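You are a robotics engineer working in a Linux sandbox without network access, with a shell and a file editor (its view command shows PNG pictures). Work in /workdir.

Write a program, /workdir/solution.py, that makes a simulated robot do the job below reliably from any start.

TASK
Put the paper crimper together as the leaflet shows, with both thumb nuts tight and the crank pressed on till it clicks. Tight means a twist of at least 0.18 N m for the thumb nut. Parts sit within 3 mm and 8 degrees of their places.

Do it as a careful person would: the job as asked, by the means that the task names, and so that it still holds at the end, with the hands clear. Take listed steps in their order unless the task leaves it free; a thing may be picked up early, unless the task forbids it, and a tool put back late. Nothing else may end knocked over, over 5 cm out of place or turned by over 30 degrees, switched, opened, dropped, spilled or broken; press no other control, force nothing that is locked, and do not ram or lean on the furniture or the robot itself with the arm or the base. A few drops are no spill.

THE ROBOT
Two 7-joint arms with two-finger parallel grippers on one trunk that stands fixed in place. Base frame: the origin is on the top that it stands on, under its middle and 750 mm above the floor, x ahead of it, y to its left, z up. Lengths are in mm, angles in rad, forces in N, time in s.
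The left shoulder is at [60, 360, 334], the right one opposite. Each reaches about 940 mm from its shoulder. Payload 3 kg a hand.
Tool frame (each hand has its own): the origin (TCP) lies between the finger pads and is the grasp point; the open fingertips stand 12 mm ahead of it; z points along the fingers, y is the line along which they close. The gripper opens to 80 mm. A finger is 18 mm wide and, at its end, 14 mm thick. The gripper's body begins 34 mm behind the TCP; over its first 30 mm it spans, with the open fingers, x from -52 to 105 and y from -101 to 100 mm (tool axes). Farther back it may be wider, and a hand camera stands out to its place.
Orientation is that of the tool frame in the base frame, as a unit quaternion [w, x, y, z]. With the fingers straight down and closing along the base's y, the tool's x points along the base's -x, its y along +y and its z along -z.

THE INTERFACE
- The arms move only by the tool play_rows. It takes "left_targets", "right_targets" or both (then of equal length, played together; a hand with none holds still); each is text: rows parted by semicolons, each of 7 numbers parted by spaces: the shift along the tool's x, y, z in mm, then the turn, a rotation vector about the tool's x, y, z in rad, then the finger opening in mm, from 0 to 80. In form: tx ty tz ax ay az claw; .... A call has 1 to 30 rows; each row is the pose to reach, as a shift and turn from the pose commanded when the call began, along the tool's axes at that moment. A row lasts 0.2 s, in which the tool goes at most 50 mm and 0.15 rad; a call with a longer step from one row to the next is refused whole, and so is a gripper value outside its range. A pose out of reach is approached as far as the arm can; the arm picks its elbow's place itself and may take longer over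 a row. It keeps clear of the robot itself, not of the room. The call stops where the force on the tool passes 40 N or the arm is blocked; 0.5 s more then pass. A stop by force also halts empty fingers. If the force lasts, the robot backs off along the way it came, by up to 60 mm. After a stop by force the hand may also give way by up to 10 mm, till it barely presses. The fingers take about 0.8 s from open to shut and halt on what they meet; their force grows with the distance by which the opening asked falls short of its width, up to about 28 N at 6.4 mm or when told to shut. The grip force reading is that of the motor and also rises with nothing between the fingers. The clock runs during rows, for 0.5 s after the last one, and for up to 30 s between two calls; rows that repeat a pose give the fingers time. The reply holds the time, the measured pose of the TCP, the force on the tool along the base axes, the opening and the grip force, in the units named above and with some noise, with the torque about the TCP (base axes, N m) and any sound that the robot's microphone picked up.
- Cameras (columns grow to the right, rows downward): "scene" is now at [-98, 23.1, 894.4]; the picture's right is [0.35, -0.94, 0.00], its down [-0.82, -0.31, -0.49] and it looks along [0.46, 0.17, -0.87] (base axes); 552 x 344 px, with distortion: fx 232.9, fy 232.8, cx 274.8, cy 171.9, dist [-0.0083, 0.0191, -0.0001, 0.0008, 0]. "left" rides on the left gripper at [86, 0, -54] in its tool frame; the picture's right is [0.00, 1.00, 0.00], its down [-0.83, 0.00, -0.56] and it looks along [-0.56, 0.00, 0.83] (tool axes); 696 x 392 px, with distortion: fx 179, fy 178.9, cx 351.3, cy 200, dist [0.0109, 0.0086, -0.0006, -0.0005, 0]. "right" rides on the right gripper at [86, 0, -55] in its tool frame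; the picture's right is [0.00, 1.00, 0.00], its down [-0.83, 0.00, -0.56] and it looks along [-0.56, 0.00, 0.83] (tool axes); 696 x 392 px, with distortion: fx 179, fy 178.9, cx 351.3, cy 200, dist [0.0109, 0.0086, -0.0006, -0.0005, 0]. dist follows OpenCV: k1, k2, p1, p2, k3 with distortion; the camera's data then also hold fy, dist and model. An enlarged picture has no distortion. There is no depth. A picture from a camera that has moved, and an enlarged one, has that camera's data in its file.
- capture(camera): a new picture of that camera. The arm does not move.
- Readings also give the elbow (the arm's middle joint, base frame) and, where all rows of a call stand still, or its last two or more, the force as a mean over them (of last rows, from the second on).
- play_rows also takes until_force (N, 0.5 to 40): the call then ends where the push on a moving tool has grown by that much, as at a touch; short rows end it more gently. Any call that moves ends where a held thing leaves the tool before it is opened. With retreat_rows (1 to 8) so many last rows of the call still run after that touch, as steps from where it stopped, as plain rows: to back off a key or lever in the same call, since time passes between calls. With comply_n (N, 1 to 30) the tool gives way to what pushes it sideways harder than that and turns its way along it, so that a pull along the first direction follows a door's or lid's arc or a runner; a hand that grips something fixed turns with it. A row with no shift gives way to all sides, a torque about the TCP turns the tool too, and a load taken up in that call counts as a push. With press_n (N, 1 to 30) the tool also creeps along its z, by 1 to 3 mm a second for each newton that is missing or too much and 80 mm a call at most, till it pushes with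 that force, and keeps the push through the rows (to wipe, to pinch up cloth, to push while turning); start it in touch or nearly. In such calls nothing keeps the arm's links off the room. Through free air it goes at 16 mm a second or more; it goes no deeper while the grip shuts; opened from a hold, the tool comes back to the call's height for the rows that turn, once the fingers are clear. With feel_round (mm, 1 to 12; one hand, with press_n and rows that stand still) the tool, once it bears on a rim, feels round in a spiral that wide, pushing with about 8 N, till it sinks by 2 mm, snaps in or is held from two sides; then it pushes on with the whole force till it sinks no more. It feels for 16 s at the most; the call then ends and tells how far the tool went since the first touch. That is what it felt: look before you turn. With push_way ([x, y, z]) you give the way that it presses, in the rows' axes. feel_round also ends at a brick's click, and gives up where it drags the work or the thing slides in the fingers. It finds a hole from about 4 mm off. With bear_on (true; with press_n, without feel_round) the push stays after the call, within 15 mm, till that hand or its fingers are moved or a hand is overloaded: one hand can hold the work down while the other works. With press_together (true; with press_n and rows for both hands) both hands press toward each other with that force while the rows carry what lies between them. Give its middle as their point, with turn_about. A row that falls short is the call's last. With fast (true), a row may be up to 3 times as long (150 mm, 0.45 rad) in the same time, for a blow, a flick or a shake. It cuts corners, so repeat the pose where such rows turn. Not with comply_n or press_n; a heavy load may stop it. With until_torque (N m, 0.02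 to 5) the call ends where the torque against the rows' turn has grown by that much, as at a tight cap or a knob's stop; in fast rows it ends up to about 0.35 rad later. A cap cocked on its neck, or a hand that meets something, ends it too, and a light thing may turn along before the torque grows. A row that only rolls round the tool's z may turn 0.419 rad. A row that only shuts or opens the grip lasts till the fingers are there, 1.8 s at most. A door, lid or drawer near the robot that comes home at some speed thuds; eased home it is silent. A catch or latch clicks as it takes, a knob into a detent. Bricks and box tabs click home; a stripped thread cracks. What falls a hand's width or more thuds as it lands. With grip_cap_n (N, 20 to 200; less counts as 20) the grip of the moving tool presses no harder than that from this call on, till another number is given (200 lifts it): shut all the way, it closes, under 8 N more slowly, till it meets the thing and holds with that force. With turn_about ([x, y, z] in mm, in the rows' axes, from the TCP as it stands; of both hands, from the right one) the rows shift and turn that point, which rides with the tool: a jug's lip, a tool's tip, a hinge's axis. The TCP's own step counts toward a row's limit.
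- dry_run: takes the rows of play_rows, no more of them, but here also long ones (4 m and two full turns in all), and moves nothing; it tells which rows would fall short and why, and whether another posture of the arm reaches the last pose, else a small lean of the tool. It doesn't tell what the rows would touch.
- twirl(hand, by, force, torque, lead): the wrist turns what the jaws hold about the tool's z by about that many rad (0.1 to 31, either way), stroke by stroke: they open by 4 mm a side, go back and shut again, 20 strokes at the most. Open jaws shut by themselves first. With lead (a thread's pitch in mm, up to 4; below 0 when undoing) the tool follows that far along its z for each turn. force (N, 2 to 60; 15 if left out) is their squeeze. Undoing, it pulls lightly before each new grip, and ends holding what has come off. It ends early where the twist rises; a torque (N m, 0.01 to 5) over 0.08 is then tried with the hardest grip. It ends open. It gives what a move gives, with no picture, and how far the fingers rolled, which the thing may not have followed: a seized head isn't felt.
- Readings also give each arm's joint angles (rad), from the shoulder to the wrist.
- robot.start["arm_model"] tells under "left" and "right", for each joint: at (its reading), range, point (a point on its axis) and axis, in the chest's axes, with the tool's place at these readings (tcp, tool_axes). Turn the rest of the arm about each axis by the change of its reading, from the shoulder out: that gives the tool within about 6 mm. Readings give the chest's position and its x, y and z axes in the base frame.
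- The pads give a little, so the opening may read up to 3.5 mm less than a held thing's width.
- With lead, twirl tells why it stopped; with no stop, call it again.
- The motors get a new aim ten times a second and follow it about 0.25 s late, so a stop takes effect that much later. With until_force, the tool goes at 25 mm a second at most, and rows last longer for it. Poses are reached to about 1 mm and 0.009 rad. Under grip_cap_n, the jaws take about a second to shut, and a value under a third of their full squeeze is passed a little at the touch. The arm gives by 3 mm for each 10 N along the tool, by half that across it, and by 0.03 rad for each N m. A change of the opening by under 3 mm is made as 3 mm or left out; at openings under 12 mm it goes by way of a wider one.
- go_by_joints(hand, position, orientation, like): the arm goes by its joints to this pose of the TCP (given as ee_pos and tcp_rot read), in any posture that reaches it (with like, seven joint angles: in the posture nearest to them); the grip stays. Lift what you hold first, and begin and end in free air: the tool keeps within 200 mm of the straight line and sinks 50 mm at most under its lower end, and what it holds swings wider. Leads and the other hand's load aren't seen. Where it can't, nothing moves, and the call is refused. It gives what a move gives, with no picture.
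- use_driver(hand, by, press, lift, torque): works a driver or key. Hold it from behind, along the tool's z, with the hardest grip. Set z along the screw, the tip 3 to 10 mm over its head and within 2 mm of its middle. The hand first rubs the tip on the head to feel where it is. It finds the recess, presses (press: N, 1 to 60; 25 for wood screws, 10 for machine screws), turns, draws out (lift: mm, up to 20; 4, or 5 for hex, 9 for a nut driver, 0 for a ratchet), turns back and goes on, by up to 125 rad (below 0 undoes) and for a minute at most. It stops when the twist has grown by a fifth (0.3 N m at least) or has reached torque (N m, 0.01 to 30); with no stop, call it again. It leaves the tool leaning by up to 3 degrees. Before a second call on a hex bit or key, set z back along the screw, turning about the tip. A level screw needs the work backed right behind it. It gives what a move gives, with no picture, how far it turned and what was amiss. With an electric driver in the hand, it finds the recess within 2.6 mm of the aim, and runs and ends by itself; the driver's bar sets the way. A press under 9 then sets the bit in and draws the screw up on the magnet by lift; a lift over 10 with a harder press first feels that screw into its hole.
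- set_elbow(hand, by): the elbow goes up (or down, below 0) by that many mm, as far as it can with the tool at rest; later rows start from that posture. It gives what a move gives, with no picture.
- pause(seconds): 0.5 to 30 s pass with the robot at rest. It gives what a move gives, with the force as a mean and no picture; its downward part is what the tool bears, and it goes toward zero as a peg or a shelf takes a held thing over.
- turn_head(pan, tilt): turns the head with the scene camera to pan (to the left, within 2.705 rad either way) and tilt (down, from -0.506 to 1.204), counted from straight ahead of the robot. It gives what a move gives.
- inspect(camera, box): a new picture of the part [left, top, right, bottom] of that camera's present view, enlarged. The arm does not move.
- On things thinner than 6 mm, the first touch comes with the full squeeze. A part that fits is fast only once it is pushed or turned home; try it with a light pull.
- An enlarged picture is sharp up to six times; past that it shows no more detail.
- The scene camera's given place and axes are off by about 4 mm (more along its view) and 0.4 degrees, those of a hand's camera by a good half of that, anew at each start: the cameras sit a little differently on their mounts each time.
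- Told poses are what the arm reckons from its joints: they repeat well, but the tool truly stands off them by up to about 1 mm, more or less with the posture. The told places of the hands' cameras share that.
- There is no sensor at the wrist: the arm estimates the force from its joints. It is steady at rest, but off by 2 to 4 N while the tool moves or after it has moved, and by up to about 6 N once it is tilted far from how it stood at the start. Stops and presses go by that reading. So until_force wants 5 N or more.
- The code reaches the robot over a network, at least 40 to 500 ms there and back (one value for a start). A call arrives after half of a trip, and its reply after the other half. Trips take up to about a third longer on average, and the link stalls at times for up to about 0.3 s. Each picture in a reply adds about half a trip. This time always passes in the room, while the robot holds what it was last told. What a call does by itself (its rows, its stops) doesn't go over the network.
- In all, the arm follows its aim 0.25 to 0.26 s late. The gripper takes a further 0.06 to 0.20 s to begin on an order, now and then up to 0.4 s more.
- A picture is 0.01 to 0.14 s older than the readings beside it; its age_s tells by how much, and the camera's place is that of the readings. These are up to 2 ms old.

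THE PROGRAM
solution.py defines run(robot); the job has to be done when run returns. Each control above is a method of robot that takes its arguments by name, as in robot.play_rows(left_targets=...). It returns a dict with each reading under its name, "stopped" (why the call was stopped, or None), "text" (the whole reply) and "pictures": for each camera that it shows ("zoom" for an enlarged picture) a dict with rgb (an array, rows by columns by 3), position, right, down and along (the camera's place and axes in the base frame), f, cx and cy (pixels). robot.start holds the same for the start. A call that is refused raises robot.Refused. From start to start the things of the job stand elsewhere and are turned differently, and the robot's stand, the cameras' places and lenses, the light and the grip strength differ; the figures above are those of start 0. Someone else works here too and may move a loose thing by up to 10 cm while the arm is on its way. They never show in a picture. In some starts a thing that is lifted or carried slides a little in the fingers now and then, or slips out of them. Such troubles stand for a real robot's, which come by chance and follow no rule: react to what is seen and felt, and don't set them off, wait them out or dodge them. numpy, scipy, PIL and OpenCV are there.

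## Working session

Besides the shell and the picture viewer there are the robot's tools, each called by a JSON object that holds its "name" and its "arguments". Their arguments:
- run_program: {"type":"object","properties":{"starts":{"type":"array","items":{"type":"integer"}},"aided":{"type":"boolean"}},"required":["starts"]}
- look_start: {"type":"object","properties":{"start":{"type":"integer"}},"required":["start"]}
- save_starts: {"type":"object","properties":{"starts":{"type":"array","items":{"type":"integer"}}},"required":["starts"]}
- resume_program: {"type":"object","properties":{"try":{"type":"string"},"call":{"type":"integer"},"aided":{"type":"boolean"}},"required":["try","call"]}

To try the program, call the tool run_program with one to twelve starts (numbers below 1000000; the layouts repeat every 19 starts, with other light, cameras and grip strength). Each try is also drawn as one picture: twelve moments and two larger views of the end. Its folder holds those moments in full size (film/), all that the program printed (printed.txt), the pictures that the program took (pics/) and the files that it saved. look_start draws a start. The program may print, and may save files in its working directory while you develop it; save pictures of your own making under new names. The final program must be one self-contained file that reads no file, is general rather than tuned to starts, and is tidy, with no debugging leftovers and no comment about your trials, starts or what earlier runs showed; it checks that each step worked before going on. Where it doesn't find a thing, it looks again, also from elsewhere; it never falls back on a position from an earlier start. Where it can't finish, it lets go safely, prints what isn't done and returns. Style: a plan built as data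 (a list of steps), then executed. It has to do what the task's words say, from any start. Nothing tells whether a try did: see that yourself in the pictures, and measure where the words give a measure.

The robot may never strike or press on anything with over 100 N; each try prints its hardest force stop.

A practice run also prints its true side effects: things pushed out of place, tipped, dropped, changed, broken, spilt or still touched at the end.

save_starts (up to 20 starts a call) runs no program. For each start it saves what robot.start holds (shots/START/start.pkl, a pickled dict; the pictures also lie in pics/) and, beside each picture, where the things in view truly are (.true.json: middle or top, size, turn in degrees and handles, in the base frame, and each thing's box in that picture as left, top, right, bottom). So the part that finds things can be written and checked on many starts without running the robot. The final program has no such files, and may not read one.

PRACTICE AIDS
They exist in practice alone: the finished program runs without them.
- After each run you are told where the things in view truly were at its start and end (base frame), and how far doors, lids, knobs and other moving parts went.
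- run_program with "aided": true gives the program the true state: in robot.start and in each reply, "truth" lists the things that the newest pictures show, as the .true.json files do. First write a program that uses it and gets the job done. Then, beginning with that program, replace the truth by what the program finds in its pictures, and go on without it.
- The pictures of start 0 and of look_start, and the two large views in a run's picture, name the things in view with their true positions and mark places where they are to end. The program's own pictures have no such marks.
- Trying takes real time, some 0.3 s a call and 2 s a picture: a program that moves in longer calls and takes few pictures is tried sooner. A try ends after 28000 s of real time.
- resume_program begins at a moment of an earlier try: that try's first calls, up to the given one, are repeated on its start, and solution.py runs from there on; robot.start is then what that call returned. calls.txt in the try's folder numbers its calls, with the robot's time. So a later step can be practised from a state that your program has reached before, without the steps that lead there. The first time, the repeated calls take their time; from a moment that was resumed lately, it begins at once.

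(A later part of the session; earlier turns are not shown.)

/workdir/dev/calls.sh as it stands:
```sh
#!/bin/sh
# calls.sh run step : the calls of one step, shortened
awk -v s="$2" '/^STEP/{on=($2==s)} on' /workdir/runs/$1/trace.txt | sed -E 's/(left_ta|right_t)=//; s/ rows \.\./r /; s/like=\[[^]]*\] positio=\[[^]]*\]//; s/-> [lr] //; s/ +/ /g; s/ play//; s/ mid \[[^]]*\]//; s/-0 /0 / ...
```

```bash
cd /workdir; sh dev/calls.sh 031_start3 8 220 | head -80
```

```text
STEP 8 first thumb nut on its post call 211 t 301.8
 GRASP thumb nut ('left', 'grip', [0], 'w', 27, 'cant', 0, 'cost 0.8', 'direct', True, '[235.76 -96.16 22.66]', '[-0.08 0.03 -1. ]') 0.8s
 212 t306 go_b [423.4, -430.4, 420.2] F [0.8, -0.4, 1.9] Tz 0.14 w 36.3 
 213 t308 go_b [289.5, -650.8, 419.8] F [-0.2, -1.3, 2.2] Tz 0.1 w 36.3 
 214 t311 go_b [-275.5, -585.0, 369.2] F [0.1, -1.1, 1.1] Tz 0.02 w 36.3 
 215 t315 go_b [366.2, 568.7, 418.8] F [0.1, 1.8, -1.1] Tz 0.04 w 25.3 
 216 t317 2r 0 0 0 0 0 0 70 [366.1, 568.8, 418.8] F [0.0, 1.9, -0.8] Tz 0.04 w 70.4 
 217 t318 go_b [421.4, 441.7, 418.5] F [-0.3, 1.6, 1.2] Tz -0.05 w 70.4 
 218 t322 go_b [235.1, -95.9, 111.2] F [-0.6, 2.0, 0.3] Tz 0.03 w 70.4 
 219 t323 3r 0 0 0 0 0 -1.22 70 [235.2, -95.8, 111.3] F [-2.0, 1.4, 1.2] Tz -0.01 w 70.4 
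 221 t324 3r 0 0 0 0 0 1.22 70 [235.0, -96.0, 111.2] F [0.2, 1.1, 0.3] Tz -0.03 w 70.4 
 LOCATE o032_thumb_nut True [235.62 -97.13 5.22] lean 0.0 yaw 0.0 moved [ 1.17 -1.51 -0.5 ] sup 0.83 TRUE [236.0, -99.0, 13.0] yaw 10.0 tilt 0 0.4s
 GRASP thumb nut ('left', 'grip', [0], 'w', 27, 'cant', 0, 'cost 0.3', 'direct', True, '[235.62 -97.13 22.22]', '[ 0. -0. -1.]') 0.4s
 223 t327 2r 0 0 0 0 0 0 34 [235.1, -95.9, 111.1] F [-0.1, 1.2, 1.2] Tz 0.0 w 34.3 
 224 t329 go_b [236.1, -96.9, 116.6] F [0.1, -0.2, 0.1] Tz -0.02 w 34.3 
 226 dry_run 
 227 t330 1r 0 0 40 0 0 0 34 [235.3, -96.9, 76.2] F [-0.3, 1.7, 1.5] Tz 0.13 w 34.3 
 228 t333 13r 0 0 55 0 0 0 34 until_f=10 [235.2, -97.5, 21.3] F [-1.7, 1.1, -1.5] Tz 0.07 w 34.3 
 229 t335 2r 0 0 0 0 0 0 0 [235.2, -97.5, 21.3] F [-1.5, 1.0, -1.3] Tz 0.06 w 26.6 
 230 t336 3r 0 0 -20 0 0 0 0 [235.4, -97.1, 41.1] F [-1.5, 1.5, -0.8] Tz -0.05 w 26.6 
 231 t337 3r 0 0 -74.78 0 0 0 0 [235.4, -96.6, 115.4] F [-0.5, 0.5, -0.4] Tz -0.11 w 26.6 
 232 t339 go_b [330.9, 102.0, 116.2] F [1.8, 1.0, 0.8] Tz 0.0 w 26.6 
 233 t341 3r 0 0 0 0 0 -1.22 0 [331.1, 101.6, 116.3] F [0.2, 0.9, -0.5] Tz -0.12 w 26.6 
 235 t342 3r 0 0 0 0 0 1.22 0 [331.0, 101.2, 115.5] F [0.4, 1.3, -0.7] Tz -0.03 w 26.6 
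 LOCATE o033_base True [343.22 37.6 0.04] lean 0.0 yaw -78.7 moved [-0.39 -0.56 0.04] sup 0.61 TRUE [345.0, 36.0, 38.0] yaw -78.0 tilt 0 0.1s
 HOLD o034_held shift [ 1.36 0.54 -3.38] turn [ 0.02 0.49 -0. ] sup 0.85 [330.18 102.86 102.79] lean 0.5 yaw -47.5 TRUE [332.0, 100.0, 108.0] yaw 52.0 tilt 0
 TIP [ 0.73 -1. ]
 238 dry_run 
 239 t344 1r -2.85 -1.05 8.36 0 -0.01 0.02 0 [331.9, 98.6, 107.7] F [-0.6, 2.5, -1.3] Tz 0.02 w 26.6 
 240 t345 1r 0.15 -0.01 17 0 0 0 0 [332.0, 98.5, 90.5] F [-0.2, 1.1, 0.6] Tz 0.06 w 26.6 
 241 t347 7r 0.06 0 7.26 0 0 0 0 until_f=10 [332.2, 98.2, 89.1] F [0.3, 1.0, 1.0] Tz -0.05 w 25.3 ["stopped in row 7 (left hand): the force on the tool changed by as much as was asked; the commanded pose now lies on the 
 242 t353 2r 0 0 0 0 0 0 0 press_n=9 push_wa=[0.01, -0.01, 1.0] feel_ro=2.5 [331.2, 100.4, 86.1] F [-0.5, 0.4, 0.1] Tz -0.09 w 25.3 ['the left tool went since the first touch: [-1.2, 2.4, -3.0]', 'stopped in row 2 (left 
 243 t355 3r -0.22 -0.06 2.64 -0.01 0.02 -0.01 0 until_f=10 [331.2, 100.2, 86.1] F [-2.5, 2.6, 5.3] Tz -0.07 w 25.3 
 244 t359 2r 0 0 0 0 0 0 0 press_n=9 push_wa=[0.02, 0.0, 1.0] feel_ro=2.5 [330.4, 100.1, 85.8] F [0.3, 2.1, 0.5] Tz -0.03 w 25.3 ['the left tool went since the first touch: [-0.8, -0.2, -0.1]', 'stopped in row 2 (left ha
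 245 t360 2r -0.34 0.15 -26.79 0 0 0 0 [329.9, 100.1, 112.7] F [-0.2, 1.9, -0.2] Tz -0.14 w 25.3 
 246 t362 go_b [331.4, 99.8, 112.9] F [0.9, 0.6, -0.3] Tz -0.07 w 25.3 
 247 t363 3r 0 0 0 0 0 -1.22 0 [331.0, 100.2, 112.8] F [-0.1, 0.4, 0.8] Tz 0.07 w 25.3 
 249 t365 3r 0 0 0 0 0 1.22 0 [330.7, 99.7, 112.3] F [1.0, 1.1, -1.1] Tz 0.08 w 25.3 
 LOCATE o035_base True [343.74 38.08 0.01] lean 0.0 yaw -78.4 moved [0.51 0.48 0.01] sup 0.59 TRUE [345.0, 37.0, 38.0] yaw -78.0 tilt 0 0.1s
 HOLD o036_held shift [ 0.96 -0.05 -0.79] turn [-0.46 6.42 1.38] sup 0.81 [328.86 102.64 100.4 ] lean 6.5 yaw -49.6 TRUE [332.0, 99.0, 106.0] yaw 63.0 tilt 6
 TIP [ 0.02 -1.15]
 252 dry_run 
 253 t367 1r -0.95 -0.12 5.53 0.01 -0.11 -0.03 0 [331.3, 99.0, 107.4] F [1.6, 0.3, -1.0] Tz -0.01 w 25.3 
 254 t368 1r 2.04 0.16 16.88 0 0 0 0 [332.0, 98.8, 90.7] F [-0.4, 1.6, -0.6] Tz -0.04 w 25.3 
 255 t369 7r 0.88 0.07 7.23 0 0 0 0 until_f=10 [332.1, 99.2, 89.5] F [1.3, 1.1, 0.4] Tz -0.06 w 25.3 ["stopped in row 3 (left hand): the force on the tool changed by as much as was asked; the commanded pose now lies on t
 256 t376 2r 0 0 0 0 0 0 0 press_n=9 push_wa=[0.12, 0.01, 0.99] feel_ro=2.5 [329.8, 101.5, 84.9] F [-0.3, 1.3, 0.8] Tz -0.05 w 25.3 ['the left tool went since the first touch: [-2.0, 2.3, -4.7]', 'stopped in row 2 (left 
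 257 t377 2r 0.21 -0.01 1.97 0 0 0 0 until_f=10 [329.8, 101.5, 84.9] F [-2.1, 1.9, 6.4] Tz -0.04 w 25.3 
 258 t381 2r 0 0 0 0 0 0 0 press_n=9 push_wa=[0.12, 0.01, 0.99] feel_ro=2.5 [329.7, 101.5, 84.9] F [1.1, 1.1, 0.2] Tz -0.07 w 25.3 ['the left tool went since the first touch: [-0.2, 0.0, 0.0]', 'stopped in row 2 (left ha
 259 t382 2r -3.57 -0.32 -28.41 0 0 0 0 [329.8, 101.7, 113.3] F [1.1, 1.1, -0.2] Tz -0.21 w 25.3 
 260 t387 go_b [328.6, 102.4, 112.1] F [0.1, 0.9, 0.7] Tz -0.04 w 25.3 
 261 t388 3r 0 0 0 0 0 -1.22 0 [329.0, 102.6, 112.5] F [0.5, 1.1, 0.1] Tz -0.04 w 25.3 
 263 t390 3r 0 0 0 0 0 1.22 0 [328.7, 102.6, 112.0] F [0.5, 0.8, -2.4] Tz -0.02 w 25.3 
 LOCATE o037_base True [343.21 40.93 0.09] lean 0.0 yaw -78.3 moved [-0.53 2.85 0.09] sup 0.65 TRUE [344.0, 40.0, 38.0] yaw -78.0 tilt 0 0.1s
 HOLD o038_held shift [-0.06 -0.74 0.01] turn [-0.2 0.21 0.79] sup 0.63 [330.61 102.4 99.8 ] lean 0.2 yaw 161.7 TRUE [328.0, 103.0, 104.0] yaw -85.0 tilt 2
 TIP [-0.73 -0.61]
 266 dry_run 
 267 t392 1r -1.29 -0.86 5.2 0 0 -0.01 0 [327.9, 103.9, 107.6] F [-0.2, 1.6, -0.9] Tz 0.03 w 25.3 
 268 t393 1r 2.1 0.24 16.87 0 0 0 0 [327.6, 104.0, 90.4] F [0.2, 1.0, -0.1] Tz 0.13 w 25.3 
 269 t394 7r 0.89 0.1 7.16 0 0 0 0 until_f=10 [327.1, 104.3, 89.9] F [0.0, 0.4, 1.0] Tz 0.03 w 25.3 ["stopped in row 5 (left hand): the force on the tool changed by as much as was asked; the commanded pose now lies on th
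 270 t404 2r 0 0 0 0 0 0 0 press_n=9 push_wa=[0.12, 0.01, 0.99] feel_ro=2.5 [330.6, 102.9, 85.3] F [0.8, 1.2, 1.4] Tz -0.03 w 25.3 ['the left tool went since the first touch: [3.5, -1.1, -4.6]', 'stopped in row 2 (left h
 271 t405 2r 0.28 0.07 2.29 0 0 0 0 until_f=10 [330.6, 102.9, 85.2] F [-1.2, 2.4, 6.7] Tz -0.01 w 25.3 
 272 t409 2r 0 0 0 0 0 0 0 press_n=9 push_wa=[0.12, 0.01, 0.99] feel_ro=2.5 [330.1, 103.3, 85.3] F [1.6, 1.4, -0.5] Tz 0.01 w 25.3 ['the left tool went since the first touch: [-0.7, 0.3, 0.0]', 'stopped in row 2 (left ha
 273 t410 2r -3.36 -0.35 -28.02 0 0 0 0 [330.1, 103.1, 113.0] F [0.6, -0.6, -1.1] Tz -0.12 w 25.3 
 274 t412 go_b [328.6, 104.7, 111.8] F [0.6, 1.5, 0.5] Tz 0.02 w 25.3 
 275 t413 3r 0 0 0 0 0 -1.22 0 [328.5, 104.8, 111.7] F [-0.1, 1.9, 0.1] Tz -0.02 w 25.3 
 277 t415 3r 0 0 0 0 0 1.22 0 [328.3, 104.9, 111.5] F [1.1, 1.3, -0.5] Tz 0.12 w 25.3 
 LOCATE o039_base True [339.37 45.99 0.05] lean 0.0 yaw -78.2 moved [-3.84 5.06 0.05] sup 0.50 TRUE [341.0, 46.0, 38.0] yaw -77.0 tilt 0 0.6s
 HOLD o040_held shift [-0.41 -0.25 -0.08] turn [ 0.01 -0.06 -0. ] sup 0.66 [329.83 105.16 99.43] lean 0.5 yaw 162.2 TRUE [327.0, 105.0, 104.0] yaw -84.0 tilt 3
 TIP [0.02 0.01]
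 280 dry_run 
 281 t417 1r -4.13 -3.42 5.74 0 0 0 0 [324.0, 109.7, 107.1] F [0.2, 1.7, 0.8] Tz -0.03 w 25.3 
 282 t418 1r 2.09 0.24 16.87 0 0 0 0 [324.4, 109.5, 90.4] F [-3.0, 3.4, 4.4] Tz 0.01 w 25.3 
 283 t419 7r 0.89 0.1 7.19 0 0 0 0 until_f=10 [324.5, 109.5, 90.4] F [-1.7, 2.2, 1.3] Tz 0.03 w 25.3 ["stopped in row 4 (left hand): the force on the tool changed by as much as was asked; the commanded pose now lies on t
 284 t428 2r 0 0 0 0 0 0 0 press_n=9 push_wa=[0.12, 0.01, 0.99] feel_ro=2.5 [327.4, 108.3, 85.4] F [1.2, 0.7, 1.1] Tz 0.09 w 25.3 ['the left tool went since the first touch: [2.9, -1.1, -4.9]', 'stopped in row 2 (left ha
 285 t430 3r 0.37 0.14 2.55 0.01 -0.01 -0.01 0 until_f=10 [327.4, 108.3, 85.4] F [-1.1, 2.6, 7.4] Tz 0.03 w 25.3 
 286 t435 2r 0 0 0 0 0 0 0 press_n=9 push_wa=[0.12, 0.01, 0.99] feel_ro=2.5 [324.7, 108.1, 85.2] F [1.6, 2.3, 1.0] Tz 0.11 w 25.3 ['the left tool went since the first touch: [-2.6, -0.1, 0.0]', 'stopped in row 2 (left ha
 287 t436 2r -3.3 -0.32 -28.09 0 0 0 0 [324.2, 109.0, 109.6] F [0.1, -0.1, -13.1] Tz -0.28 w 25.7 
 288 t437 1r -0.27 -0.03 -2.31 0 0 0 0 [324.2, 108.0, 111.8] F [0.7, 0.5, -13.5] Tz -0.17 w 25.7 
 SETBACK the left arm finds no way
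 SETBACK the left arm finds no way
```

View /workdir/runs/031_start3/film.png

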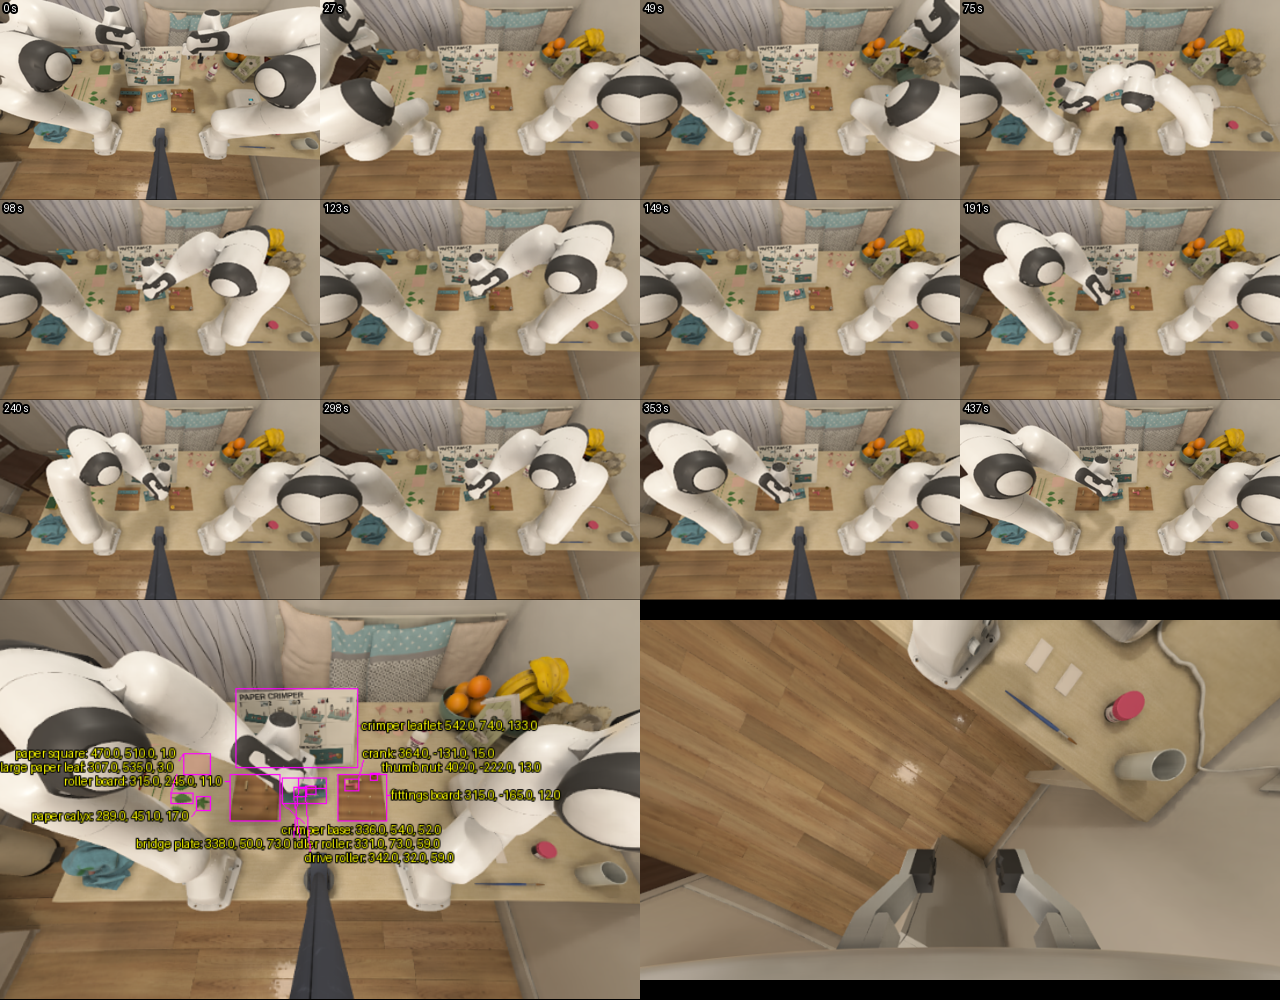

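```bash
cd /workdir && grep -E "^   (241|242|244|256|258|287) " runs/031_start3/trace.txt | cut -c1-900; grep -h MOUNT runs/031_start*/trace.txt; for s in 3 4 8 9 12 13 16 17; do echo == $s; grep -E "^ HOLD" runs/031_start$s/trace.txt | sed -E 's/ +/ /g' | cut -c1-190; done
```

```text
   241 t347 play left_ta=7 rows ..0.06 -0 7.26 -0 0 -0 0 until_f=10 -> l [332.2, 98.2, 89.1] F [0.3, 1.0, 1.0] Tz -0.05 w 25.3 ["stopped in row 7 (left hand): the force on the tool changed by as much as was asked; the commanded pose now lies on the row's line, as far along as the tool got"]
   242 t353 play left_ta=2 rows ..0 0 0 0 0 0 0 press_n=9 push_wa=[0.01, -0.01, 1.0] feel_ro=2.5 -> l [331.2, 100.4, 86.1] F [-0.5, 0.4, 0.1] Tz -0.09 w 25.3 ['the left tool went since the first touch: [-1.2, 2.4, -3.0]', 'stopped in row 2 (left hand): it sank and bears again, or is held from two sides; the commanded pose is now the measured one']
   244 t359 play left_ta=2 rows ..0 0 0 0 0 0 0 press_n=9 push_wa=[0.02, 0.0, 1.0] feel_ro=2.5 -> l [330.4, 100.1, 85.8] F [0.3, 2.1, 0.5] Tz -0.03 w 25.3 ['the left tool went since the first touch: [-0.8, -0.2, -0.1]', 'stopped in row 2 (left hand): it sank and bears again, or is held from two sides; the commanded pose is now the measured one']
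   256 t376 play left_ta=2 rows ..0 0 0 0 0 0 0 press_n=9 push_wa=[0.12, 0.01, 0.99] feel_ro=2.5 -> l [329.8, 101.5, 84.9] F [-0.3, 1.3, 0.8] Tz -0.05 w 25.3 ['the left tool went since the first touch: [-2.0, 2.3, -4.7]', 'stopped in row 2 (left hand): it sank and bears again, or is held from two sides; the commanded pose is now the measured one']
   258 t381 play left_ta=2 rows ..0 0 0 0 0 0 0 press_n=9 push_wa=[0.12, 0.01, 0.99] feel_ro=2.5 -> l [329.7, 101.5, 84.9] F [1.1, 1.1, 0.2] Tz -0.07 w 25.3 ['the left tool went since the first touch: [-0.2, 0.0, 0.0]', 'stopped in row 2 (left hand): it sank and bears again, or is held from two sides; the commanded pose is now the measured one']
   287 t436 play left_ta=2 rows ..-3.3 -0.32 -28.09 -0 -0 -0 0 -> l [324.2, 109.0, 109.6] F [0.1, -0.1, -13.1] Tz -0.28 w 25.7 
 MOUNT o002_mount [ 1.17 -0.39 -2.43] [-0.15 -0.13 -0.16] [315.51  39.44  -0.8 ] lean 0.1 yaw -89.9 sup 0.81 pads 0.60
 MOUNT o003_mount [-0.02 -0.23 -1.44] [-0.19  0.25  0.32] [315.8   40.05  -1.11] lean 0.1 yaw -90.2 sup 0.77 pads 0.64
 MOUNT o002_mount [ 1.58 -1.95 -3.07] [-0.19  0.11  0.18] [265.1   -9.93  -1.14] lean 0.2 yaw -89.9 sup 0.81 pads 0.77
 MOUNT o003_mount [-1.61 -0.53 -1.87] [-0.2  -0.16  0.06] [265.78 -10.58  -0.73] lean 0.1 yaw -90.4 sup 0.80 pads 0.69
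 MOUNT o002_mount [-0.14 -2.12  2.14] [-0.32 -0.13  0.04] [308.33  95.98  -1.19] lean 0.0 yaw 84.1 sup 0.80 pads 0.86
 MOUNT o003_mount [0.7  0.23 0.07] [-0.22 -0.08 -0.02] [308.19  95.14  -0.34] lean 0.1 yaw 83.6 sup 0.80 pads 0.60
 MOUNT o002_mount [ 0.55 -3.05  1.27] [-0.09 -0.1   0.12] [305.8   94.57  -1.27] lean 0.2 yaw -86.7 sup 0.79 pads 0.84
 MOUNT o003_mount [ 0.66 -0.82  2.06] [-0.12  0.05  0.19] [306.07  93.85  -0.51] lean 0.1 yaw -86.8 sup 0.83 pads 0.63
 MOUNT o002_mount [ 0.74  0.48 -2.73] [0.03 0.17 0.16] [343.91  38.03  -1.09] lean 0.4 yaw -78.3 sup 0.79 pads 0.62
 MOUNT o003_mount [-2.03  1.41  2.76] [0.04 0.12 0.09] [343.52  38.21  -0.16] lean 0.2 yaw -78.2 sup 0.82 pads 0.67
 MOUNT o002_mount [0.75 1.35 5.51] [-0.32  0.1  -0.05] [304.14  32.09  -0.24] lean 0.1 yaw -91.7 sup 0.81 pads 0.54
 MOUNT o003_mount [ 1.36 -0.54 -3.34] [-0.25 -0.03  0.16] [304.17  32.65  -0.84] lean 0.2 yaw -91.7 sup 0.82 pads 0.63
 MOUNT o002_mount [-0.61 -3.34  1.36] [-0.2  -0.13 -0.05] [313.18  -5.59  -1.22] lean 0.1 yaw -85.0 sup 0.79 pads 0.79
 MOUNT o003_mount [-0.28  0.19  7.04] [0.01 0.07 0.2 ] [312.7   -6.5   -1.41] lean 0.1 yaw -84.7 sup 0.77 pads 0.62
 MOUNT o002_mount [ 0.97 -2.87  0.72] [-0.15 -0.21 -0.17] [310.57  43.8   -0.85] lean 0.1 yaw -90.8 sup 0.83 pads 0.76
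 MOUNT o003_mount [-0.74 -0.75  0.74] [-0.03 -0.04 -0.  ] [309.17  44.52  -0.78] lean 0.3 yaw -90.9 sup 0.81 pads 0.70
== 3
 HOLD o007_held shift [-0.65 0.51 -0.48] turn [-0.09 -0.2 -0.1 ] sup 0.79 [338.17 60.19 100.13] lean 0.3 yaw -27.1 mid [338.2 60.1 124.2] TRUE [339.0, 59.0, 124.0] yaw -130.0 tilt 0
 HOLD o013_held shift [ 0.11 0.77 -0.48] turn [ 0.01 -0.34 -0.34] sup 0.77 [347.13 17.27 100.39] lean 0.3 yaw -14.6 mid [347.1 17.1 132. ] TRUE [348.0, 15.0, 132.0] yaw 37.0 tilt 0
 HOLD o018_held shift [-0.85 -0.09 -0.22] turn [-0.06 0.06 -0. ] sup 0.60 [330.3 101.46 99.91] lean 0.0 yaw -92.5 mid [330.3 101.5 119.4] TRUE [331.0, 102.0, 120.0] yaw -16.0 tilt 0
 HOLD o024_held shift [ 3.55 -0.49 -1.45] turn [ 0.09 0.18 -0.01] sup 0.92 [357.29 -23.52 101.68] lean 0.2 yaw -93.2 mid [357.3 -23.6 121.2] TRUE [358.0, -27.0, 120.0] yaw 153.0 tilt 0
 HOLD o029_held shift [-0.4 0.49 -0.41] turn [-0. -0.98 -0.06] sup 0.59 [343.32 39.48 100.62] lean 0.8 yaw 101.1 mid [343.3 39.4 104.6] TRUE [344.0, 37.0, 105.0] yaw -79.0 tilt 0
 HOLD o034_held shift [ 1.36 0.54 -3.38] turn [ 0.02 0.49 -0. ] sup 0.85 [330.18 102.86 102.79] lean 0.5 yaw -47.5 mid [330.2 102.8 109.8] TRUE [332.0, 100.0, 108.0] yaw 52.0 tilt 0
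 HOLD o036_held shift [ 0.96 -0.05 -0.79] turn [-0.46 6.42 1.38] sup 0.81 [328.86 102.64 100.4 ] lean 6.5 yaw -49.6 mid [329.3 102. 107.4] TRUE [332.0, 99.0, 106.0] yaw 63.0 tilt 6
 HOLD o038_held shift [-0.06 -0.74 0.01] turn [-0.2 0.21 0.79] sup 0.63 [330.61 102.4 99.8 ] lean 0.2 yaw 161.7 mid [330.6 102.4 106.8] TRUE [328.0, 103.0, 104.0] yaw -85.0 tilt 2
 HOLD o040_held shift [-0.41 -0.25 -0.08] turn [ 0.01 -0.06 -0. ] sup 0.66 [329.83 105.16 99.43] lean 0.5 yaw 162.2 mid [329.9 105.1 106.4] TRUE [327.0, 105.0, 104.0] yaw -84.0 tilt 3
== 4
 HOLD o007_held shift [-0.35 -0.15 -0.4 ] turn [-0.12 -0.16 0.11] sup 0.80 [304.9 53.85 100.49] lean 0.1 yaw -40.0 mid [304.9 53.9 124.6] TRUE [304.0, 53.0, 124.0] yaw 114.0 tilt 0
 HOLD o013_held shift [-0.84 -0. -0.48] turn [-0.22 -0.09 -0.5 ] sup 0.84 [303.65 12.03 100.22] lean 0.2 yaw -28.4 mid [303.8 12. 131.8] TRUE [303.0, 11.0, 132.0] yaw -80.0 tilt 0
 HOLD o019_held shift [-0.59 0.04 -0.23] turn [-0.07 0.11 0.02] sup 0.61 [306.1 97.23 99.97] lean 0.1 yaw -106.4 mid [306.1 97.2 119.5] TRUE [306.0, 98.0, 120.0] yaw 95.0 tilt 0
 HOLD o024_held shift [ 1.59 0.39 -2.03] turn [-0.04 0.48 0. ] sup 0.89 [302.57 -32.22 101.58] lean 0.5 yaw -76.0 mid [302.6 -32.4 121.1] TRUE [303.0, -34.0, 119.0] yaw 2.0 tilt 0
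 HOLD o029_held shift [-0.03 -0.09 -0.24] turn [-0.02 -0.43 -0.61] sup 0.71 [304.47 32.76 100.7 ] lean 0.4 yaw 87.7 mid [304.5 32.7 104.7] TRUE [304.0, 32.0, 105.0] yaw -92.0 tilt 0
 HOLD o034_held shift [ 2.18 0.63 -2.64] turn [ 0.04 0.31 -0. ] sup 0.82 [304.82 98.71 102.4 ] lean 0.4 yaw -17.1 mid [304.9 98.7 109.4] TRUE [307.0, 98.0, 108.0] yaw -6.0 tilt 1
 HOLD o043_held shift [ 2.77 0.39 -3.47] turn [ 0.19 0.28 -0.02] sup 0.85 [300.74 -28.7 103.65] lean 0.4 yaw -32.1 mid [300.8 -28.7 110.7] TRUE [303.0, -30.0, 109.0] yaw 154.0 tilt 0
 HOLD o053_held shift [ 0.27 -0.75 -0.43] turn [0.18 0.16 0.16] sup 0.65 [305.8 14.59 99.84] lean 0.4 yaw -155.7 mid [290.1 7.5 123.7] TRUE [290.0, 7.0, 124.0] yaw -155.0 tilt 1
== 8
 HOLD o007_held shift [ 0.04 1.06 -0.29] turn [ 0.03 -0.4 -0.36] sup 0.69 [309.92 14.02 100.08] lean 0.6 yaw 43.1 mid [310.1 13.9 124.2] TRUE [313.0, 13.0, 124.0] yaw 69.0 tilt 0
 HOLD o013_held shift [-0.58 0.63 -0.36] turn [ 0.11 0.19 -0.38] sup 0.87 [313.88 -26.52 100.64] lean 0.1 yaw -20.2 mid [313.9 -26.5 132.2] TRUE [315.0, -26.0, 132.0] yaw -124.0 tilt 0
 HOLD o018_held shift [-0.96 -0.39 -0.28] turn [-0.03 0.22 0. ] sup 0.60 [306.85 58.14 100.1 ] lean 0.3 yaw -70.7 mid [306.8 58.1 119.6] TRUE [307.0, 59.0, 120.0] yaw -88.0 tilt 0
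 HOLD o024_held shift [-0.77 -0.47 -0.33] turn [-0.11 0.33 0.02] sup 0.65 [318.42 -72.43 100.23] lean 0.4 yaw -69.7 mid [318.5 -72.5 119.7] TRUE [319.0, -72.0, 120.0] yaw -43.0 tilt 0
 HOLD o029_held shift [ 0.19 0.47 -0.42] turn [ 0.01 -0.32 0.14] sup 0.64 [312.04 -4.98 100.74] lean 0.4 yaw 94.1 mid [312. -5. 104.7] TRUE [313.0, -4.0, 105.0] yaw -86.0 tilt 0
 HOLD o034_held shift [-0.32 0.77 -0.16] turn [ 0.08 -0.26 -0.03] sup 0.57 [306.94 57.61 100. ] lean 0.2 yaw -175.2 mid [307. 57.6 107. ] TRUE [308.0, 58.0, 108.0] yaw -64.0 tilt 0
 HOLD o043_held shift [-0.08 -0.46 -0.07] turn [-0.01 -0.13 0.16] sup 0.66 [318.84 -73.92 100.38] lean 0.3 yaw -54.8 mid [318.8 -73.9 107.4] TRUE [319.0, -73.0, 107.0] yaw 42.0 tilt 1
 HOLD o052_held shift [ 2.29 0.4 -0.69] turn [-0.06 0.23 0.19] sup 0.77 [313.38 -29.06 98.79] lean 0.5 yaw -150.0 mid [298.4 -37.6 122.6] TRUE [299.0, -38.0, 123.0] yaw -150.0 tilt 1
== 9
 HOLD o006_held shift [ 0.11 -0.46 -0.12] turn [-0.11 -0.05 -0.23] sup 0.84 [309.8 65.76 99.97] lean 0.1 yaw 36.9 mid [309.8 65.8 124.1] TRUE [311.0, 65.0, 123.0] yaw -169.0 tilt 0
 HOLD o012_held shift [-0.28 0.06 -1.17] turn [0.04 0.34 0.37] sup 0.84 [309.33 23.67 101. ] lean 0.4 yaw -0.0 mid [309.2 23.9 132.6] TRUE [310.0, 23.0, 132.0] yaw -77.0 tilt 0
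 HOLD o017_held shift [ 0.9 0.32 -2.17] turn [-0.22 0.38 0.03] sup 0.91 [309.96 109.1 102.06] lean 0.6 yaw 73.4 mid [310.1 109.3 121.6] TRUE [311.0, 110.0, 120.0] yaw -147.0 tilt 0
 HOLD o022_held shift [-1.41 0.5 0.72] turn [-0. 3.11 -0.08] sup 0.83 [309.58 -19.69 98.75] lean 2.9 yaw -105.9 mid [309.3 -20.6 118.2] TRUE [309.0, -22.0, 119.0] yaw 51.0 tilt 175
 HOLD o027_held shift [ 0.86 0.2 -1.83] turn [-0.46 0.53 -0.09] sup 0.53 [310.76 45.12 101.67] lean 0.6 yaw 88.5 mid [310.8 45.2 105.7] TRUE [311.0, 45.0, 105.0] yaw -92.0 tilt 10
 HOLD o032_held shift [ 2.42 -0.18 -2.64] turn [ 0.22 -2. 0.18] sup 0.80 [312.04 111.61 102.45] lean 1.9 yaw -136.0 mid [312.2 111.7 109.4] TRUE [310.0, 110.0, 108.0] yaw -86.0 tilt 2
 HOLD o042_held shift [ 2.63 0.6 -2.93] turn [-0.06 1.52 0.05] sup 0.81 [304.18 -17.1 102.57] lean 1.3 yaw -32.0 mid [304.3 -17.2 109.6] TRUE [306.0, -19.0, 108.0] yaw -8.0 tilt 2
 HOLD o051_held shift [ 2.38 -0.67 0.1 ] turn [-0.33 -0.4 2.84] sup 0.78 [306.82 23.68 96.79] lean 2.3 yaw -156.4 mid [292.1 17.1 121.4] TRUE [293.0, 17.0, 122.0] yaw -156.0 tilt 3
== 12
 HOLD o006_held shift [-0.48 -0.97 -0.8 ] turn [-0.04 0.01 -0. ] sup 0.80 [316.56 61.14 100.27] lean 0.2 yaw -38.4 mid [316.6 61.1 124.4] TRUE [316.0, 61.0, 124.0] yaw 116.0 tilt 0
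 HOLD o012_held shift [ 0.2 -1.32 -0.73] turn [-0.39 0.15 0.33] sup 0.82 [316.64 18.07 101.31] lean 0.2 yaw -26.1 mid [316.7 18.2 132.9] TRUE [316.0, 18.0, 132.0] yaw -103.0 tilt 0
 HOLD o020_held shift [ 1.58 0.63 -2.17] turn [-0.08 0.3 0.01] sup 0.87 [316.6 107.17 101.8 ] lean 0.3 yaw -74.6 mid [316.6 107.1 121.3] TRUE [316.0, 106.0, 119.0] yaw -61.0 tilt 0
 HOLD o025_held shift [ 2.02 0.42 -2.37] turn [-0.17 0.26 0.01] sup 0.89 [315.25 -24.77 102.28] lean 0.2 yaw -74.3 mid [315.2 -24.8 121.8] TRUE [315.0, -26.0, 120.0] yaw 151.0 tilt 0
 HOLD o030_held shift [-0.11 -0.88 -0.52] turn [-0.07 -0.6 -0.17] sup 0.67 [315.6 40.65 100.66] lean 0.7 yaw 89.9 mid [315.6 40.6 104.7] TRUE [315.0, 40.0, 105.0] yaw -90.0 tilt 0
 HOLD o035_held shift [-0.73 -0.5 -0.16] turn [-0.01 -0.15 0.01] sup 0.58 [316.06 106.24 99.86] lean 0.1 yaw 119.3 mid [316.1 106.2 106.9] TRUE [316.0, 105.0, 108.0] yaw -84.0 tilt 1
 HOLD o044_held shift [-1.17 0.02 -0.25] turn [ 0.02 -0.26 -0.26] sup 0.60 [312.76 -25.03 100.07] lean 0.2 yaw 179.2 mid [312.8 -25. 107.1] TRUE [314.0, -25.0, 107.0] yaw 101.0 tilt 1
 HOLD o053_held shift [-1.15 -0.27 -0.14] turn [-0.26 -0.06 0.73] sup 0.57 [315.5 17.93 99.03] lean 0.2 yaw -155.8 mid [299.8 11. 123. ] TRUE [299.0, 10.0, 123.0] yaw -157.0 tilt 2
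== 13
 HOLD o006_held shift [0.32 0.21 3. ] turn [ 0.11 0.15 -0.11] sup 0.80 [266.08 10.29 96.74] lean 0.3 yaw 11.9 mid [265.9 10.3 120.8] TRUE [265.0, 12.0, 120.0] yaw 12.0 tilt 0
 HOLD o012_held shift [-0.46 -0.28 -0.44] turn [ 0.07 -0.13 -0.17] sup 0.72 [265.64 -31.86 100.32] lean 0.1 yaw -0.9 mid [265.6 -31.9 131.9] TRUE [265.0, -32.0, 132.0] yaw 25.0 tilt 0
 HOLD o017_held shift [-1.07 0.03 -0.39] turn [-0.09 0.35 0.02] sup 0.68 [266.38 54.09 100.86] lean 0.4 yaw -91.0 mid [266.3 54. 120.4] TRUE [266.0, 55.0, 120.0] yaw 8.0 tilt 0
 HOLD o023_held shift [-1.01 0.21 -0.15] turn [-0. 0.16 1.36] sup 0.69 [265.08 -75.95 99.3 ] lean 0.7 yaw -75.1 mid [265.3 -76. 118.8] TRUE [265.0, -78.0, 119.0] yaw 82.0 tilt 2
 HOLD o028_held shift [ 0.62 -0.43 1.76] turn [ 0.01 -0.56 0.38] sup 0.68 [265.83 -10.39 98.41] lean 0.5 yaw 89.4 mid [265.8 -10.4 102.4] TRUE [265.0, -9.0, 102.0] yaw -90.0 tilt 0
 HOLD o034_held shift [ 1.54 -0.11 -0.02] turn [-0.04 -0.19 -0. ] sup 0.87 [266.06 55.77 100.02] lean 0.2 yaw -91.7 mid [266.1 55.8 107. ] TRUE [266.0, 54.0, 106.0] yaw 112.0 tilt 1
 HOLD o045_held shift [ 2.23 -0.53 -3.04] turn [-0.19 0. 0. ] sup 0.84 [262.87 -74.63 102.97] lean 0.1 yaw -30.7 mid [262.9 -74.6 110. ] TRUE [265.0, -76.0, 108.0] yaw 172.0 tilt 0
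 HOLD o054_held shift [-0.49 0.25 0.1 ] turn [0.53 0.37 1.4 ] sup 0.54 [263.26 -29.99 99.01] lean 0.9 yaw -155.6 mid [248.1 -37.1 123.2] TRUE [249.0, -38.0, 123.0] yaw -155.0 tilt 3
== 16
 HOLD o010_held shift [ 0.97 1.55 -1.75] turn [ 0.05 0.01 -0.24] sup 0.84 [305.53 72.56 101.44] lean 0.2 yaw 31.6 mid [305.5 72.5 125.5] TRUE [306.0, 73.0, 125.0] yaw -148.0 tilt 0
 HOLD o016_held shift [-0.93 -0.31 -2.76] turn [-0.11 -0.28 -0.18] sup 0.91 [309.98 116.46 102.82] lean 0.5 yaw 147.5 mid [310. 116.8 134.4] TRUE [310.0, 116.0, 134.0] yaw 45.0 tilt 0
 HOLD o022_held shift [-0.14 -0.66 -0.27] turn [0.04 0.25 0. ] sup 0.71 [299.94 29.92 100.66] lean 0.3 yaw -81.9 mid [299.9 29.8 120.2] TRUE [300.0, 30.0, 120.0] yaw 100.0 tilt 0
 HOLD o028_held shift [-0.26 1.09 -0.26] turn [ 0.08 0.33 -0.04] sup 0.79 [314.07 161.97 100.22] lean 0.5 yaw 68.5 mid [314.2 162.1 119.7] TRUE [316.0, 163.0, 119.0] yaw -110.0 tilt 0
 HOLD o033_held shift [ 1.04 1.18 -1.74] turn [ 0.15 -0.18 0.16] sup 0.72 [305.97 93.56 101.62] lean 0.3 yaw 82.8 mid [305.9 93.6 105.6] TRUE [307.0, 95.0, 105.0] yaw -97.0 tilt 0
 HOLD o039_held shift [ 1.19 -0.12 0.02] turn [-0.07 -0.17 -0.02] sup 0.72 [299.53 31.09 100.53] lean 0.4 yaw -7.1 mid [299.5 31.1 107.5] TRUE [301.0, 31.0, 107.0] yaw 150.0 tilt 1
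 HOLD o051_held shift [1.61 0.5 2.53] turn [ 0.02 15.63 0.9 ] sup 0.64 [313.52 155.16 101.25] lean 15.6 yaw 83.0 mid [313.7 157. 108. ] TRUE [315.0, 157.0, 106.0] yaw 109.0 tilt 7
 HOLD o060_held shift [ 0.78 -0.42 1.37] turn [ 1.35 5.41 -1.28] sup 0.59 [308.91 120.14 100.63] lean 5.4 yaw 151.0 mid [292.4 126.8 124.1] TRUE [292.0, 126.0, 123.0] yaw 153.0 tilt 4
== 17
 HOLD o006_held shift [-0.14 1.18 -0.23] turn [ 0.09 -0.05 0.03] sup 0.78 [304.55 113.74 100.25] lean 0.1 yaw 41.2 mid [304.6 113.8 124.4] TRUE [305.0, 114.0, 124.0] yaw -10.0 tilt 0
 HOLD o014_held shift [-0.14 0.65 -1.5 ] turn [ 0.04 0.08 -0.14] sup 0.85 [306.52 72.52 101.17] lean 0.2 yaw -22.7 mid [306.5 72.4 132.8] TRUE [307.0, 73.0, 132.0] yaw -74.0 tilt 0
 HOLD o023_held shift [ 1.81 0.91 -1.99] turn [-0.37 0.33 0.03] sup 0.90 [300.62 156.91 101.96] lean 0.5 yaw 77.7 mid [300.8 156.9 121.5] TRUE [302.0, 159.0, 120.0] yaw 26.0 tilt 0
 HOLD o029_held shift [0.09 0.11 1.83] turn [-0.02 -4.15 -1.84] sup 0.58 [310.98 28.89 99.91] lean 4.8 yaw -86.2 mid [310. 30.2 119.3] TRUE [310.0, 31.0, 119.0] yaw -155.0 tilt 178
 HOLD o034_held shift [ 0.34 0.95 -0.38] turn [ 0.04 -0.38 -0.59] sup 0.67 [304.29 94.53 100.85] lean 0.5 yaw 92.8 mid [304.3 94.5 104.8] TRUE [305.0, 95.0, 104.0] yaw -87.0 tilt 0
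 HOLD o039_held shift [ 0.2 0.4 -0.01] turn [-0.01 -0.01 -0.09] sup 0.68 [302.71 159.22 99.95] lean 0.3 yaw 62.3 mid [302.7 159.2 107. ] TRUE [303.0, 160.0, 108.0] yaw -95.0 tilt 1
 HOLD o049_held shift [ 0.6 0.03 -2.47] turn [-0.02 -0.01 0.13] sup 0.66 [310.16 28.12 102.2 ] lean 0.3 yaw -176.1 mid [310.2 28.1 109.2] TRUE [310.0, 28.0, 108.0] yaw 102.0 tilt 1
 HOLD o058_held shift [ 0.36 -0.27 0.04] turn [ 0.08 -0.12 -0.1 ] sup 0.66 [305.02 73.08 101.06] lean 0.9 yaw -152.1 mid [289.5 65. 124.7] TRUE [290.0, 64.0, 124.0] yaw -152.0 tilt 1
```

View /workdir/runs/031_start3/o034_held.jpg

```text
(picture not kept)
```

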